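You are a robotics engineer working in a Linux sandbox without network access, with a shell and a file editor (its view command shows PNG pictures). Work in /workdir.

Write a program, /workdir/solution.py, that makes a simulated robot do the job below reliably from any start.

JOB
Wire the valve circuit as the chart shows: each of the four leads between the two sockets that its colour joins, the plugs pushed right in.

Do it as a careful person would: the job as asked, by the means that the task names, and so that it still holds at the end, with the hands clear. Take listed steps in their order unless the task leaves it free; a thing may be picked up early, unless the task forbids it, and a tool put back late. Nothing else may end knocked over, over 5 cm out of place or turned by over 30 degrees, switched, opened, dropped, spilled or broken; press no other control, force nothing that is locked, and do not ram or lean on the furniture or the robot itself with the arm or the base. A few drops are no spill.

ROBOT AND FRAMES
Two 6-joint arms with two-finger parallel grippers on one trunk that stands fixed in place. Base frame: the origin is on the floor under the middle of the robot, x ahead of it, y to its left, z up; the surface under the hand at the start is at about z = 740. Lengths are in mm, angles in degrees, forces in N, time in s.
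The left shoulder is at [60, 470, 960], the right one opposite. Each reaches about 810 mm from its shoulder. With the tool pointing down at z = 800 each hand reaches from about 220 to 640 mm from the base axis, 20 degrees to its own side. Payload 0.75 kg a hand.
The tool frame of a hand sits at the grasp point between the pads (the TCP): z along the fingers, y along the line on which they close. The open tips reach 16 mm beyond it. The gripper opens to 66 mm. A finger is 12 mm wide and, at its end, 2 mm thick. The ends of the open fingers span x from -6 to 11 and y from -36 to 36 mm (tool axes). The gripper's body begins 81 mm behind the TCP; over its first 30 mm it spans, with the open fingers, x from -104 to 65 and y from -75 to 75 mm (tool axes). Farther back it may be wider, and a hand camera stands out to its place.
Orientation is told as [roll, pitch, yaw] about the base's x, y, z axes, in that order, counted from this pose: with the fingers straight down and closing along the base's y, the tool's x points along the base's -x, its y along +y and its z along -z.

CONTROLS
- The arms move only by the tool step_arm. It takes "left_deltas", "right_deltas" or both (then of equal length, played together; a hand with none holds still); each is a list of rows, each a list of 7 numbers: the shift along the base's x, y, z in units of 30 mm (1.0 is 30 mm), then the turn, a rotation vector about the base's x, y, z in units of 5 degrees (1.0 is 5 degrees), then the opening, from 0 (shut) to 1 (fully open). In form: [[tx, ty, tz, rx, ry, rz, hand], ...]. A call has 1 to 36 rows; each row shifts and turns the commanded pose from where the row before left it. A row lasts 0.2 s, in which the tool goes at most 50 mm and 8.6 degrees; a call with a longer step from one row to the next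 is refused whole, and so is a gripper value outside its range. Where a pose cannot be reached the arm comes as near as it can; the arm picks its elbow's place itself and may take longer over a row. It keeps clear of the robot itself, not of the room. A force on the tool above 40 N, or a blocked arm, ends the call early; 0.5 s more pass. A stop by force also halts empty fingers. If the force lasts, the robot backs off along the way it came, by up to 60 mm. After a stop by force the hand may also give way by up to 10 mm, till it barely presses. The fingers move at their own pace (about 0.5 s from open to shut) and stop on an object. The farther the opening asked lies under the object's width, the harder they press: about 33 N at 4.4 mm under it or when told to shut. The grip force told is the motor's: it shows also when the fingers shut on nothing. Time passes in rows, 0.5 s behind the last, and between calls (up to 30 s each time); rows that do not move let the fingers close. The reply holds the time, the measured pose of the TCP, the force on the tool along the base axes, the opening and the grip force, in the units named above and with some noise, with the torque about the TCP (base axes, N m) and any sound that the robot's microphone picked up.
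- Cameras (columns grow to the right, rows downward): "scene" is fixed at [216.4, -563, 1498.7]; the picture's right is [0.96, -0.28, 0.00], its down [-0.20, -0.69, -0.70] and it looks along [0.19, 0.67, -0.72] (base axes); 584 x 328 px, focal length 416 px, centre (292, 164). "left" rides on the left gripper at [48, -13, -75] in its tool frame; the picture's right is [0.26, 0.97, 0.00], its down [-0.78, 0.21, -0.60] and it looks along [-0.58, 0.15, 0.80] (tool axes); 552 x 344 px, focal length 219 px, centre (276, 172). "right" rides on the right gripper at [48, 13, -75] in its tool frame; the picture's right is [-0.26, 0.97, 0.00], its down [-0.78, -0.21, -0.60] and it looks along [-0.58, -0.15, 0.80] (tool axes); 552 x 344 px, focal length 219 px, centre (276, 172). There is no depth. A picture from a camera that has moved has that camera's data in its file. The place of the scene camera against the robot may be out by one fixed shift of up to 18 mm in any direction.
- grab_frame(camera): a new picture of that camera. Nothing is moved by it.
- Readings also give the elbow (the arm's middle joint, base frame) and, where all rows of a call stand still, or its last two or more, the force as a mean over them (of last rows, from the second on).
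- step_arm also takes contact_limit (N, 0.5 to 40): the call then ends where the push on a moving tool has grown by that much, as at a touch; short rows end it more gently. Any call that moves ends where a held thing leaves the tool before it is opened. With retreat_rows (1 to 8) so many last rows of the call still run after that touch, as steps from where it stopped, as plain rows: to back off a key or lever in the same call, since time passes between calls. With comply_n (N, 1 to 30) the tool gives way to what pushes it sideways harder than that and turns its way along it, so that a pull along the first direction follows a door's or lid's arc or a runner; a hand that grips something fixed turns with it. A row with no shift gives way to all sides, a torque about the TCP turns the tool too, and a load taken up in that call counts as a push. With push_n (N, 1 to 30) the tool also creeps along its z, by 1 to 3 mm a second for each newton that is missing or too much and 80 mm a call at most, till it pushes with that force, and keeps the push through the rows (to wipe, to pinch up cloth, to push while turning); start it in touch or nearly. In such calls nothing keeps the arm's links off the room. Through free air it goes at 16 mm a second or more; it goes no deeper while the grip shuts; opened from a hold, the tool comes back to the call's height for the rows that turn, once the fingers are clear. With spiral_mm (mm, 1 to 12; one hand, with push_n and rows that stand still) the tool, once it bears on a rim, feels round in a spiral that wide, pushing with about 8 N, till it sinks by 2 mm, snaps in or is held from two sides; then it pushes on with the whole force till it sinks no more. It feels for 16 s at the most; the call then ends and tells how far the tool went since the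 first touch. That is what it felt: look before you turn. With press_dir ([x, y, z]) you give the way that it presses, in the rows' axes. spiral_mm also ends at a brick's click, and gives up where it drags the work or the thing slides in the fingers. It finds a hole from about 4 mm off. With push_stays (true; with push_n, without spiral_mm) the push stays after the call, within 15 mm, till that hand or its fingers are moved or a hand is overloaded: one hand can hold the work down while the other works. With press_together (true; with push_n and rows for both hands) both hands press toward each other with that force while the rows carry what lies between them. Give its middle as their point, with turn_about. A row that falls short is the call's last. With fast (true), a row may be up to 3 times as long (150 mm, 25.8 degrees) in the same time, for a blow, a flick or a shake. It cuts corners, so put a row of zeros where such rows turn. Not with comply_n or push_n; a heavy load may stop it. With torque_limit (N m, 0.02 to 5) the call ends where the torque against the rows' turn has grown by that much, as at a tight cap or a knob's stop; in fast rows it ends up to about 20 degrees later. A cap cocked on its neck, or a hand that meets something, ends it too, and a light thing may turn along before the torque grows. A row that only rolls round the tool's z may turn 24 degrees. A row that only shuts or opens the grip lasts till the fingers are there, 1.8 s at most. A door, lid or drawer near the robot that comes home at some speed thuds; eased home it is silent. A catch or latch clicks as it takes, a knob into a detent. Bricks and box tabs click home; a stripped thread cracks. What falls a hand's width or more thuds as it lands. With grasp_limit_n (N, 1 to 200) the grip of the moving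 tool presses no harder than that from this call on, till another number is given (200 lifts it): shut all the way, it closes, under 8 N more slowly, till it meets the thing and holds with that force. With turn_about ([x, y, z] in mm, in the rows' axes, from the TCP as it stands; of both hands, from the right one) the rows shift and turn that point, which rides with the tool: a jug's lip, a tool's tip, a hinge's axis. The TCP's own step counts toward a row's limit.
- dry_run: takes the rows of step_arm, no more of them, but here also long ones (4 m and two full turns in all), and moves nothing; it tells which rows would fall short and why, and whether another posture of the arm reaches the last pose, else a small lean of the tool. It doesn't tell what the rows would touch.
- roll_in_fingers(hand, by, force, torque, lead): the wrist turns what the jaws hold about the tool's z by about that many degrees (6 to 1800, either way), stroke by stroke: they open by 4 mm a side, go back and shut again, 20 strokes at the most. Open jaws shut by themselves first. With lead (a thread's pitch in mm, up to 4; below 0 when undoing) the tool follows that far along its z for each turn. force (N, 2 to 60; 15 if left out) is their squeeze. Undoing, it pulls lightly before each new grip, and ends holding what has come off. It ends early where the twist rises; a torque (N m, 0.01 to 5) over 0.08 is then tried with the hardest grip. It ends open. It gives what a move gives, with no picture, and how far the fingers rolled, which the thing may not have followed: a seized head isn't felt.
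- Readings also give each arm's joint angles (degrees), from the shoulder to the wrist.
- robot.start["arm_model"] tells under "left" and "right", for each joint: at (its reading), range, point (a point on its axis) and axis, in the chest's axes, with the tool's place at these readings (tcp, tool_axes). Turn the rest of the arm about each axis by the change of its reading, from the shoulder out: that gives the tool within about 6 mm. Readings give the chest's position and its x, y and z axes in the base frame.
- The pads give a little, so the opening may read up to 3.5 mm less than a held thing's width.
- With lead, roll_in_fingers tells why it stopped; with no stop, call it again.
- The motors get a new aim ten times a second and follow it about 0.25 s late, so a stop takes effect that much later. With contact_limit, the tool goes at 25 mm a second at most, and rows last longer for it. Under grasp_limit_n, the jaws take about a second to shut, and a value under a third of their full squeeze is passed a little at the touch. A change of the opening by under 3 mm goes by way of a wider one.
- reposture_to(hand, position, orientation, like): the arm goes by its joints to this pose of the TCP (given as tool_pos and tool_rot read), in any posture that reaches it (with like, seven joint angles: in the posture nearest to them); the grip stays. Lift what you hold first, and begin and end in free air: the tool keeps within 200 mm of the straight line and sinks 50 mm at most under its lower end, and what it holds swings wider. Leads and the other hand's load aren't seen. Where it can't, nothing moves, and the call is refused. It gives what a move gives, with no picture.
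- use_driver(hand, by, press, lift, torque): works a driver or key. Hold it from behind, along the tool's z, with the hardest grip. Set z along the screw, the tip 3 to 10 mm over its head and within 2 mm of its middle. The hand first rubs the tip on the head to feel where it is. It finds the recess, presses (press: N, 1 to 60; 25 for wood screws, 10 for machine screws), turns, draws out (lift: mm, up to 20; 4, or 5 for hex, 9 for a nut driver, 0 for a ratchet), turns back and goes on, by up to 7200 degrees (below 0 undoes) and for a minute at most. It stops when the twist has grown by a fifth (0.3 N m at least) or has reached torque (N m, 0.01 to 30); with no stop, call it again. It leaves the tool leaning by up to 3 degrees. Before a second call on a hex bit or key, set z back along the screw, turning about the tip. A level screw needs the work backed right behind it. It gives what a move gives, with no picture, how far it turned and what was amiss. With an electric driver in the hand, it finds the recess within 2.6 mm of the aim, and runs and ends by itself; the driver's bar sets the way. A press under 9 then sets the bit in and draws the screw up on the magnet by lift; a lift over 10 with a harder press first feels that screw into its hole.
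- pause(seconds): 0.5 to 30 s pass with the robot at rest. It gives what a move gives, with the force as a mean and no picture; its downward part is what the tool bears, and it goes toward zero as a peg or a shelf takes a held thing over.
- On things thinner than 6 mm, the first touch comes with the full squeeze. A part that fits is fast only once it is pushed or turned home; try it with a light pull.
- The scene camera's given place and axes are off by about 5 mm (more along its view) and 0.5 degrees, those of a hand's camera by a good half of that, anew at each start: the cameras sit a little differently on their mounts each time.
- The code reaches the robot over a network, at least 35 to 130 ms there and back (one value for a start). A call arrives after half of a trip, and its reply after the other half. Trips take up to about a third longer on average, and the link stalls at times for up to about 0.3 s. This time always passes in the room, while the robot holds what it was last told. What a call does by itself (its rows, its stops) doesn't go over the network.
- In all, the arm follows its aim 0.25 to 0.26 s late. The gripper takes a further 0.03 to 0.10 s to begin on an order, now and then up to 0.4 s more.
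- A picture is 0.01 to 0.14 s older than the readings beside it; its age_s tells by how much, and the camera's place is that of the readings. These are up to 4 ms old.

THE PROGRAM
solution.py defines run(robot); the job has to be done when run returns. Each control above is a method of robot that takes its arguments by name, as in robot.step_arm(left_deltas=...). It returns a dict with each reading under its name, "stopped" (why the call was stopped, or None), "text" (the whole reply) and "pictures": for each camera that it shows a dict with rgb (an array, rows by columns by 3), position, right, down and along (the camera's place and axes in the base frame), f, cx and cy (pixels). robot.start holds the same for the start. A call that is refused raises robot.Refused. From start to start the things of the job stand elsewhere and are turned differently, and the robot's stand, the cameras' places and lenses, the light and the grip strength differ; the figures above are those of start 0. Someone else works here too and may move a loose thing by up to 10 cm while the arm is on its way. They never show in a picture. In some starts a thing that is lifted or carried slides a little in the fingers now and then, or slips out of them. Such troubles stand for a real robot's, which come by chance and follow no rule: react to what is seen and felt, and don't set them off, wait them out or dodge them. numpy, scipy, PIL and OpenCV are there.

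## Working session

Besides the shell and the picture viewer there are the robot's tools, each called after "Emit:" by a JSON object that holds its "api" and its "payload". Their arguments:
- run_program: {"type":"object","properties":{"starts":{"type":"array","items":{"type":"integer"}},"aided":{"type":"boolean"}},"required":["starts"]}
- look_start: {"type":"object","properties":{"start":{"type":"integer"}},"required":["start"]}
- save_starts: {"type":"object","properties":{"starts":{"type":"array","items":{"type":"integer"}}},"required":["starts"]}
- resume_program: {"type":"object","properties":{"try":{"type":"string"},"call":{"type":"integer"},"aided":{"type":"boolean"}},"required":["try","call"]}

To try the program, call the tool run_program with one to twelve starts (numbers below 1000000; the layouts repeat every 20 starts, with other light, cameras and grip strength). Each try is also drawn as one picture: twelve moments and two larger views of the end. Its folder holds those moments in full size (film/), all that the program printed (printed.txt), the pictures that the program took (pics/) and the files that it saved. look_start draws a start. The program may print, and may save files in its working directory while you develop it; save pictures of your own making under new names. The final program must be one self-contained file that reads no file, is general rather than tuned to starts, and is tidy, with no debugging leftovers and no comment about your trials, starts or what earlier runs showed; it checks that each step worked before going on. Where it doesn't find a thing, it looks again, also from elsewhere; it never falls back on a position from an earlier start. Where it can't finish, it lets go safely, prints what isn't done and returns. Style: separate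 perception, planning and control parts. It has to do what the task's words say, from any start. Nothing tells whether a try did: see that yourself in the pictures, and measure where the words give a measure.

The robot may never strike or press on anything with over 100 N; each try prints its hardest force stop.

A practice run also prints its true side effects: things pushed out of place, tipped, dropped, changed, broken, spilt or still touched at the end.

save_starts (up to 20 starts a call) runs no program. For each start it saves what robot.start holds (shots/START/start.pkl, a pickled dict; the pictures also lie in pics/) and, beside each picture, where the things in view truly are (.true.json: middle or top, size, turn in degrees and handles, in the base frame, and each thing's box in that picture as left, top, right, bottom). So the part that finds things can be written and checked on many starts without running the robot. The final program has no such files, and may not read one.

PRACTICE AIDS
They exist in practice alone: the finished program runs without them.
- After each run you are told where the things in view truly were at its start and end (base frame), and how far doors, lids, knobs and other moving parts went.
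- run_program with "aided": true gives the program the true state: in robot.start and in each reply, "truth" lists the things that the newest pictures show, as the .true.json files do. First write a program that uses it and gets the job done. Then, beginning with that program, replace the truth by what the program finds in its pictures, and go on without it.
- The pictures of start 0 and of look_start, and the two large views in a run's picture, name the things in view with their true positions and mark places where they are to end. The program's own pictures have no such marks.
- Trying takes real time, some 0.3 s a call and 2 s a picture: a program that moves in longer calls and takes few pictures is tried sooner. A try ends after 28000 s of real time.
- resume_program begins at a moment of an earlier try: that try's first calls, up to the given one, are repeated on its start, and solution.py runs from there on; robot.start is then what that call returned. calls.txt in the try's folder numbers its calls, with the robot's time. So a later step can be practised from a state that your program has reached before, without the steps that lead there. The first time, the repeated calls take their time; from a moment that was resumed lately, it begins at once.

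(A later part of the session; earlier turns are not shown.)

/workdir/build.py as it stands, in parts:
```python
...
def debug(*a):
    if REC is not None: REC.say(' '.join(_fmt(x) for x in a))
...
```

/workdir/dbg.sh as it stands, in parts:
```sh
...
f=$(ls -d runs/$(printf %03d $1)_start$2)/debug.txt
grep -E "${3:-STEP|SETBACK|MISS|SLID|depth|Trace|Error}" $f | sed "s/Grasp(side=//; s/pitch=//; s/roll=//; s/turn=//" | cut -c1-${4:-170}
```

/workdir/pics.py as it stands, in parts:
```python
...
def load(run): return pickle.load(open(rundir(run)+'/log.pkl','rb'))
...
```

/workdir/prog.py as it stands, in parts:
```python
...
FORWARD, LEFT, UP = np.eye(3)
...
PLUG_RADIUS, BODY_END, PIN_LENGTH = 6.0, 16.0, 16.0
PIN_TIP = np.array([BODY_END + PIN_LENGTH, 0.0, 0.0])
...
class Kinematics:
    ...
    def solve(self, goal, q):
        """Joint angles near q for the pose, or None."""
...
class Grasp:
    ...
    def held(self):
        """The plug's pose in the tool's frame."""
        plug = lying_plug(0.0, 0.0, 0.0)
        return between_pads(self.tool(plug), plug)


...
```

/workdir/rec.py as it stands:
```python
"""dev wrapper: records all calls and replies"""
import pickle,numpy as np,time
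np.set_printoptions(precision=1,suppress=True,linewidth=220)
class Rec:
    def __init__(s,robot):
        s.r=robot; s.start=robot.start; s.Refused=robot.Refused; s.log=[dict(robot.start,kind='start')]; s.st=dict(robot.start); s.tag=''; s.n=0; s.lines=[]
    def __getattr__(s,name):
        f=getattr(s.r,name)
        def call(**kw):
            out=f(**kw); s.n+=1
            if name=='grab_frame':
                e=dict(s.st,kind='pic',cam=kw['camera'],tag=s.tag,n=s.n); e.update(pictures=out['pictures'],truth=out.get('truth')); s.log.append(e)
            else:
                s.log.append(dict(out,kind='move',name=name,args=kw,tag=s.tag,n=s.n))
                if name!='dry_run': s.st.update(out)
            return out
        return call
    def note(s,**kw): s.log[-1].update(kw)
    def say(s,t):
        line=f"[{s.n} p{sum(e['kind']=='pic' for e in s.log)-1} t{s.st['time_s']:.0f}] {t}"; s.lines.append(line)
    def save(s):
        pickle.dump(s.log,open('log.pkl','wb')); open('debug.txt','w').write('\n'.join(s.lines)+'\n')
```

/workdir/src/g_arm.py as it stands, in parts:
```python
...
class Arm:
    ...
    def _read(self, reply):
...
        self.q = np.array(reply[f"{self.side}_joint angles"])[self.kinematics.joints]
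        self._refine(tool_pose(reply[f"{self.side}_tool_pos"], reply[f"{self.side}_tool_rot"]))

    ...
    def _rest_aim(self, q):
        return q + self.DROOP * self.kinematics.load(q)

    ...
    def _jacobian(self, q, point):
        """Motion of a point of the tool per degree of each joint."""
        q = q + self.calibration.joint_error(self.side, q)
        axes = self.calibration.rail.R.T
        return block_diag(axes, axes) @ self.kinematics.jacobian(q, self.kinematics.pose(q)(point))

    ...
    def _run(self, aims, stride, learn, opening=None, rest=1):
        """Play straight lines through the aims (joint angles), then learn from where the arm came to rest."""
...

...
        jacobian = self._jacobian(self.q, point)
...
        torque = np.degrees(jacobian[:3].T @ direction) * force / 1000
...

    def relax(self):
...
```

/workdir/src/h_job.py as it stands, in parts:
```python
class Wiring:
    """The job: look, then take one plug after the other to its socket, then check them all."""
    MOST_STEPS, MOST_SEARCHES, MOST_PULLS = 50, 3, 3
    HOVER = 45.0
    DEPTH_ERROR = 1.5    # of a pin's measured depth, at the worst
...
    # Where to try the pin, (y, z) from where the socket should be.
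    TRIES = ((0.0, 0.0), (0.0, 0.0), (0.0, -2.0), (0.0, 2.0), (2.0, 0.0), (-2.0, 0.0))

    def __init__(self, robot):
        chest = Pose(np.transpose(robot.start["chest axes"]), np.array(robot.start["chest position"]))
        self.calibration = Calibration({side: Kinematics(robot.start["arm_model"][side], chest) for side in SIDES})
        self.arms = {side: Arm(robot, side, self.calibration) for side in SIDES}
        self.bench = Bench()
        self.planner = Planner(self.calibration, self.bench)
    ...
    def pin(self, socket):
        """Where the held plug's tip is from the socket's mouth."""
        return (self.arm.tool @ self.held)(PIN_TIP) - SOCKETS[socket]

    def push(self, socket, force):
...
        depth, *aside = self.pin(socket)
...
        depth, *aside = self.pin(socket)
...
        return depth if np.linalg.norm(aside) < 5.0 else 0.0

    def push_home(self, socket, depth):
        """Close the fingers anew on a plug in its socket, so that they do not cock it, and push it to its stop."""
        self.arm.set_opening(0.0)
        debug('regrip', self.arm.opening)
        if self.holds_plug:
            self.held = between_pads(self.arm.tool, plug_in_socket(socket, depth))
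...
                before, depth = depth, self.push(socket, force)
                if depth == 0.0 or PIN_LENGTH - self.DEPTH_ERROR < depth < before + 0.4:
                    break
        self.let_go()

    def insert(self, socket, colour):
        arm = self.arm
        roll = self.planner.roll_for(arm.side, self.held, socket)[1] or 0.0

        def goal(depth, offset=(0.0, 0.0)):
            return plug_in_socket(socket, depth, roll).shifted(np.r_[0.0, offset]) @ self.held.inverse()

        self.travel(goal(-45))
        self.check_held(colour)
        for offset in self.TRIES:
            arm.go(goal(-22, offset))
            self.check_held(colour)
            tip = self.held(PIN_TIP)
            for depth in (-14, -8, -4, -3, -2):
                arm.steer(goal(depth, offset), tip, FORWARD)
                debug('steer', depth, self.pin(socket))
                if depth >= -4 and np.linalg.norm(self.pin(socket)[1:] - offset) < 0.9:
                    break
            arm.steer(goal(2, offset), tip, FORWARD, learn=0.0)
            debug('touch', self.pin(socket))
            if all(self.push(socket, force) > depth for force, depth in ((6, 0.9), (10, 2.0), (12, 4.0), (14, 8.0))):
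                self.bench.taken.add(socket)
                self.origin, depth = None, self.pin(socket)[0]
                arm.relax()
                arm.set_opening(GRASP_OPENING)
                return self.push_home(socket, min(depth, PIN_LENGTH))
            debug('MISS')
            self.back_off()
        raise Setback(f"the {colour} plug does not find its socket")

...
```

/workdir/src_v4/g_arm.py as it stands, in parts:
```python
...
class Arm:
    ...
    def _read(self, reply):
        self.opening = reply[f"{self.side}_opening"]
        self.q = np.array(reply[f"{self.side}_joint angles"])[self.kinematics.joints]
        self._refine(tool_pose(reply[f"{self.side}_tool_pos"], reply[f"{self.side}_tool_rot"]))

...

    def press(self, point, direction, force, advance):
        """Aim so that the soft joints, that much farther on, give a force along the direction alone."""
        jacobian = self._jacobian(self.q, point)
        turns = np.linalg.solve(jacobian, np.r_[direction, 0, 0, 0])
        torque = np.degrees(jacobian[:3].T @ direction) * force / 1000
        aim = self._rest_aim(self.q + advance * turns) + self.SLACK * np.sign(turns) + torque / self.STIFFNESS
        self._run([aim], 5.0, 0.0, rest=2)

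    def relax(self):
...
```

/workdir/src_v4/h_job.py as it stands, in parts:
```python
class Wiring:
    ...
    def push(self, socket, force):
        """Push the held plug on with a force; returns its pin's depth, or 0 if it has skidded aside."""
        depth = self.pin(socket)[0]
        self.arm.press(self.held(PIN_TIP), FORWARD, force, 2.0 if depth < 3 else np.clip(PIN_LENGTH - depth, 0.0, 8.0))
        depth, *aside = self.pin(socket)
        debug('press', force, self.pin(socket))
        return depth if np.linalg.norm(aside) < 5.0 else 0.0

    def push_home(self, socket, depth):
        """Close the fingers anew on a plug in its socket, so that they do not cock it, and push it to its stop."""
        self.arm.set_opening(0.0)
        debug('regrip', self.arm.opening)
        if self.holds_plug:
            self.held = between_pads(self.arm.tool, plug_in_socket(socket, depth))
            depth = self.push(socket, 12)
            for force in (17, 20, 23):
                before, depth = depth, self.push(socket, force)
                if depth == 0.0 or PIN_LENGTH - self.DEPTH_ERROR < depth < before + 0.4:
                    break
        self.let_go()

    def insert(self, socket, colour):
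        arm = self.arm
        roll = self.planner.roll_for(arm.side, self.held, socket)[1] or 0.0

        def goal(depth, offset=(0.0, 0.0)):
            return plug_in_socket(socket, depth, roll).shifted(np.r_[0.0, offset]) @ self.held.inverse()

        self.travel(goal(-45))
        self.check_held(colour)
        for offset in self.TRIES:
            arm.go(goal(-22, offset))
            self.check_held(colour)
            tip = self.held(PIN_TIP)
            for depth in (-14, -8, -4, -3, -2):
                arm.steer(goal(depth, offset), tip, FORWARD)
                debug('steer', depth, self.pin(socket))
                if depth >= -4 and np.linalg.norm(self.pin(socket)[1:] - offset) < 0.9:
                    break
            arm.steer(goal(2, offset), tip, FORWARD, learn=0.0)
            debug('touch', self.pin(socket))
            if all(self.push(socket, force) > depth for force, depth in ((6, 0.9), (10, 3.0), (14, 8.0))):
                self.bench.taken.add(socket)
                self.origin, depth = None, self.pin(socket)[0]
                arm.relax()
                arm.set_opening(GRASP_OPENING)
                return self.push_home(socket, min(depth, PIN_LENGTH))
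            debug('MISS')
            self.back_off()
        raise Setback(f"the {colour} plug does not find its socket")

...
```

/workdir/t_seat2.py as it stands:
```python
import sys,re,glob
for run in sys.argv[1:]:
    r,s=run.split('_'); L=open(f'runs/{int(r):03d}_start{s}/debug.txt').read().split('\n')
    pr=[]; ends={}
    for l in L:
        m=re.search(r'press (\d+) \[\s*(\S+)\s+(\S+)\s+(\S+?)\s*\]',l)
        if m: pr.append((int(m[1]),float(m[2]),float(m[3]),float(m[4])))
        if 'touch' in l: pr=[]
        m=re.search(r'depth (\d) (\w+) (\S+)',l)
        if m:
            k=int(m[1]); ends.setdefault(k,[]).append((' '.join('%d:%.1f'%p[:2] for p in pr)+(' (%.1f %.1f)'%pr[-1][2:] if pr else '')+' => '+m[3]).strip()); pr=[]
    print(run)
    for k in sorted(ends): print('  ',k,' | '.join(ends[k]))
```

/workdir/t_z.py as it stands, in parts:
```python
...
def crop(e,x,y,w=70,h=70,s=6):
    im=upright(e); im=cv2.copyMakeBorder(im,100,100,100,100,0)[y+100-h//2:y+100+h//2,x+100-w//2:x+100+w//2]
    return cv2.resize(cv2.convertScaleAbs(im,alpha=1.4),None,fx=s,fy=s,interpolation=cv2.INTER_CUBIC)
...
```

```bash
cd /workdir && python3 - <<'EOF'
def sub(path, old, new):
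    s=open(path).read()
    assert s.count(old)==1, (path, s.count(old), old)
    open(path,'w').write(s.replace(old,new))
sub('src/g_arm.py','''    def press(self, point, direction, force, advance):
        """Aim so that the soft joints, that much farther on, give a force along the direction alone."""
        jacobian = self._jacobian(self.q, point)
        turns = np.linalg.solve(jacobian, np.r_[direction, 0, 0, 0])
        torque = np.degrees(jacobian[:3].T @ direction) * force / 1000
        aim = self._rest_aim(self.q + advance * turns) + self.SLACK * np.sign(turns) + torque / self.STIFFNESS
        self._run([aim], 5.0, 0.0, rest=2)
''','''    def press(self, point, direction, force, shift):
        """Aim so that the soft joints give a force along the direction alone, once the tool has made the shift."""
        jacobian = self._jacobian(self.q, point)
        way = np.sign(np.linalg.solve(jacobian, np.r_[direction, 0, 0, 0]))
        q = self.q + np.linalg.solve(jacobian, np.r_[shift, 0, 0, 0])
        torque = np.degrees(jacobian[:3].T @ direction) * force / 1000
        self._run([self._rest_aim(q) + self.SLACK * way + torque / self.STIFFNESS], 5.0, 0.0, rest=2)
''')
sub('src/g_arm.py','''        self.opening = reply[f"{self.side}_opening"]
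''','''        self.opening, self.squeeze = reply[f"{self.side}_opening"], reply[f"{self.side}_grip_force"]
''')
sub('src/h_job.py','''        """Push the held plug on with a force; returns its pin's depth, or 0 if it has skidded aside."""
        depth = self.pin(socket)[0]
        self.arm.press(self.held(PIN_TIP), FORWARD, force, 2.0 if depth < 3 else np.clip(PIN_LENGTH - depth, 0.0, 8.0))
''','''        """Push the held plug on along the socket's axis; returns its pin's depth, or 0 if it has skidded aside."""
        depth, *aside = self.pin(socket)
        shift = 2 * FORWARD if depth < 3 else np.r_[np.clip(PIN_LENGTH - depth, 0.0, 5.0), np.negative(aside)]
        self.arm.press(self.held(PIN_TIP), FORWARD, force, shift - self.RISE * force * UP)
''')
sub('src/h_job.py','''    # Where to try the pin,''','''    RISE = 0.03          # of the hand, for each newton with which it pushes forward
    # Where to try the pin,''')
sub('src/h_job.py','''            depth = self.push(socket, 12)
            for force in (17, 20, 23):
''','''            first, *harder = np.linspace(12.0, np.clip(0.78 * self.arm.squeeze, 15.0, 22.0), 4)
            depth = self.push(socket, first)
            for force in harder:
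''')
sub('src/h_job.py','''for force, depth in ((6, 0.9), (10, 3.0), (14, 8.0))):''','''for force, depth in ((6, 0.9), (10, 2.0), (12, 4.0), (14, 8.0))):''')
sub('src/h_job.py','''debug('press', force, self.pin(socket))''','''debug('press', round(force), self.pin(socket))''')
EOF
python3 build.py dev && python3 - <<'EOF'
from pics import *
L=load('22_148'); print([e['right_grip_force'] for e in L[167:188] if 'right_grip_force' in e])
EOF
```

```text
[21.8, 22.0, 21.9, 21.9, 22.1, 22.1, 22.6, 21.9, 22.1, 22.3, 22.0, 22.3, 22.4, 21.7, 0.1, 21.8, 22.0, 22.1, 21.9, 22.0, 21.9]
```

Emit:
{"api": "run_program", "payload": {"starts": [148,117,39]}}

```text
start 148: the program ran to its end; ended at 4339 s after 2659 calls; force stops 0; side effects: none; picture: runs/026_start148/film.png
truly, at the start (base frame, mm): red lead middle [280.0, -54.0, 745.0]; red plug middle [409.0, -40.0, 746.0], turned -95.0 degrees; red plug middle [403.0, -87.0, 747.0], turned -95.0 degrees; black lead middle [282.0, 77.0, 743.0]; black plug middle [394.0, 142.0, 746.0], turned -71.0 degrees; black plug middle [409.0, 96.0, 746.0], turned -71.0 degrees; green lead middle [270.0, -151.0, 743.0]; green plug middle [391.0, -195.0, 746.0], turned -120.0 degrees; green plug middle [367.0, -236.0, 746.0], turned -120.0 degrees; blue lead middle [369.0, -48.0, 743.0]; blue plug middle [480.0, 18.0, 746.0], turned -70.0 degrees; blue plug middle [496.0, -27.0, 746.0], turned -70.0 degrees; end cap middle [330.0, 377.0, 764.0], turned -20.0 degrees; small piston middle [447.0, 379.0, 755.0], turned -90.0 degrees; end cap middle [330.0, 435.0, 764.0], turned -55.0 degrees; cap stand middle [330.0, 435.0, 752.0], turned -90.0 degrees
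truly, at the end (base frame, mm): red lead middle [490.0, 36.0, 776.0]; red plug middle [512.0, 163.0, 780.0], turned -90.0 degrees; red plug middle [512.0, 38.0, 780.0], turned -90.0 degrees; black lead middle [394.0, 17.0, 761.0]; black plug middle [512.0, 111.0, 780.0], turned -90.0 degrees; black plug middle [512.0, -86.0, 780.0], turned -90.0 degrees; green lead middle [388.0, -177.0, 757.0]; green plug middle [512.0, -139.0, 780.0], turned -90.0 degrees; blue lead middle [432.0, -134.0, 770.0]; blue plug middle [509.0, -14.0, 780.0], turned -90.0 degrees
Setback: a lead lies across the red plug.
Setback: the fingers do not get at the red lead alone.
Setback: a lead lies across the red plug.
Setback: the fingers do not get at the red lead alone.
Setback: a lead lies across the red plug.
Setback: the fingers do not get at the red lead alone.
Setback: the fingers do not get down beside the red plug.
Setback: the fingers do not get at the red lead alone.
Setback: the fingers do not get down beside the red plug.
Setback: the fingers do not get at the red lead alone.
Setback: the fingers do not get down beside the red plug.
Setback: the fingers do not close on the red plug alone.
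Setback: the blue plug is not seen right in its socket.
Setback: the blue plug is not seen right in its socket.
Setback: the blue plug is not seen right in its socket.
Setback: the blue plug is not seen right in its socket.
Setback: the blue plug is not seen right in its socket.
Setback: the blue plug is not seen right in its socket.
Setback: the blue plug is not seen right in its socket.
Setback: the blue plug is not seen right in its socket.
Setback: the blue plug is not seen right in its socket.
Setback: the blue plug is not seen right in its socket.
Setback: the blue plug is not seen right in its socket.
Setback: the blue plug is not seen right in its socket.
Setback: the blue plug is not seen right in its socket.
Setback: the blue plug is not seen right in its socket.
Setback: the blue plug is not seen right in its socket.
Setback: the blue plug is not seen right in its socket.
Setback: the blue plug is not seen right in its socket.
Setback: the blue plug is not seen right in its socket.
Setback: the blue plug is not seen right in its socket.
Setback: the blue plug is not seen right in its socket.
Setback: the blue plug is not seen right in its socket.
Setback: the blue plug is not seen right in its socket.
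Setback: the blue plug is not seen right in its socket.
Setback: the blue plug is not seen right in its socket.
Setback: the blue plug is not seen right in its socket.
Giving up: too many setbacks. Sockets without a plug, counted from the left: []

start 117: the program ran to its end; ended at 479 s after 344 calls; force stops 0; side effects: none; picture: runs/026_start117/film.png
truly, at the start (base frame, mm): red lead middle [274.0, -66.0, 745.0]; red plug middle [400.0, -92.0, 746.0], turned -107.0 degrees; red plug middle [383.0, -132.0, 746.0], turned -112.0 degrees; black lead middle [267.0, 63.0, 743.0]; black plug middle [389.0, 105.0, 746.0], turned -82.0 degrees; black plug middle [396.0, 58.0, 746.0], turned -82.0 degrees; green lead middle [263.0, -226.0, 743.0]; green plug middle [388.0, -257.0, 746.0], turned -115.0 degrees; green plug middle [368.0, -301.0, 746.0], turned -115.0 degrees; blue lead middle [274.0, -24.0, 743.0]; blue plug middle [381.0, 13.0, 746.0], turned -95.0 degrees; blue plug middle [415.0, -23.0, 746.0], turned -81.0 degrees; end cap middle [280.0, 327.0, 764.0], turned -20.0 degrees; small piston middle [397.0, 329.0, 755.0], turned -90.0 degrees; coil spring middle [443.0, 329.0, 752.0], turned 50.0 degrees; wiring chart middle [706.0, -80.0, 893.0], turned -84.0 degrees
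truly, at the end (base frame, mm): red lead middle [352.0, 55.0, 761.0]; red plug middle [462.0, -12.0, 780.0], turned -90.0 degrees; red plug middle [463.0, 113.0, 780.0], turned -90.0 degrees; black lead middle [345.0, -38.0, 759.0]; black plug middle [462.0, 61.0, 780.0], turned -90.0 degrees; black plug middle [462.0, -136.0, 780.0], turned -90.0 degrees; green lead middle [338.0, -218.0, 758.0]; green plug middle [462.0, -189.0, 780.0], turned -90.0 degrees; green plug middle [462.0, -262.0, 780.0], turned -90.0 degrees; blue lead middle [351.0, -187.0, 762.0]; blue plug middle [462.0, -64.0, 780.0], turned -90.0 degrees; blue plug middle [462.0, -313.0, 780.0], turned -90.0 degrees; end cap middle [280.0, 385.0, 764.0], turned -55.0 degrees; end cap middle [280.0, 327.0, 764.0], turned -20.0 degrees; end cap middle [280.0, 443.0, 764.0], turned -90.0 degrees; cap stand middle [280.0, 385.0, 752.0], turned -90.0 degrees
All eight plugs are right in.

start 39: the program ran to its end; ended at 636 s after 428 calls; force stops 0; side effects: none; picture: runs/026_start39/film.png
truly, at the start (base frame, mm): red lead middle [308.0, -146.0, 743.0]; red plug middle [437.0, -150.0, 746.0], turned -103.0 degrees; red plug middle [426.0, -197.0, 746.0], turned -103.0 degrees; black lead middle [324.0, 230.0, 743.0]; black plug middle [449.0, 194.0, 746.0], turned -117.0 degrees; black plug middle [427.0, 151.0, 746.0], turned -117.0 degrees; green lead middle [338.0, -266.0, 743.0]; green plug middle [466.0, -283.0, 746.0], turned -108.0 degrees; green plug middle [451.0, -328.0, 746.0], turned -108.0 degrees; blue lead middle [364.0, 67.0, 743.0]; blue plug middle [493.0, 76.0, 746.0], turned -97.0 degrees; blue plug middle [487.0, 28.0, 746.0], turned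 -97.0 degrees; end cap middle [330.0, 327.0, 764.0], turned -20.0 degrees; small piston middle [447.0, 329.0, 755.0], turned -90.0 degrees; end cap middle [330.0, 385.0, 764.0], turned -55.0 degrees; wiring chart middle [749.0, -149.0, 893.0], turned -95.0 degrees
truly, at the end (base frame, mm): red lead middle [389.0, 53.0, 760.0]; red plug middle [512.0, 113.0, 780.0], turned -90.0 degrees; red plug middle [512.0, -12.0, 780.0], turned -90.0 degrees; black lead middle [394.0, -38.0, 761.0]; black plug middle [513.0, 61.0, 780.0], turned -90.0 degrees; black plug middle [512.0, -136.0, 780.0], turned -90.0 degrees; green lead middle [387.0, -221.0, 760.0]; green plug middle [512.0, -189.0, 780.0], turned -90.0 degrees; green plug middle [512.0, -262.0, 780.0], turned -90.0 degrees; blue lead middle [414.0, -185.0, 771.0]; blue plug middle [512.0, -313.0, 780.0], turned -90.0 degrees; blue plug middle [512.0, -64.0, 780.0], turned -90.0 degrees; end cap middle [330.0, 385.0, 764.0], turned -55.0 degrees; end cap middle [330.0, 327.0, 764.0], turned -20.0 degrees; end cap middle [330.0, 443.0, 764.0], turned -90.0 degrees; cap stand middle [330.0, 385.0, 752.0], turned -90.0 degrees
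All eight plugs are right in.
```

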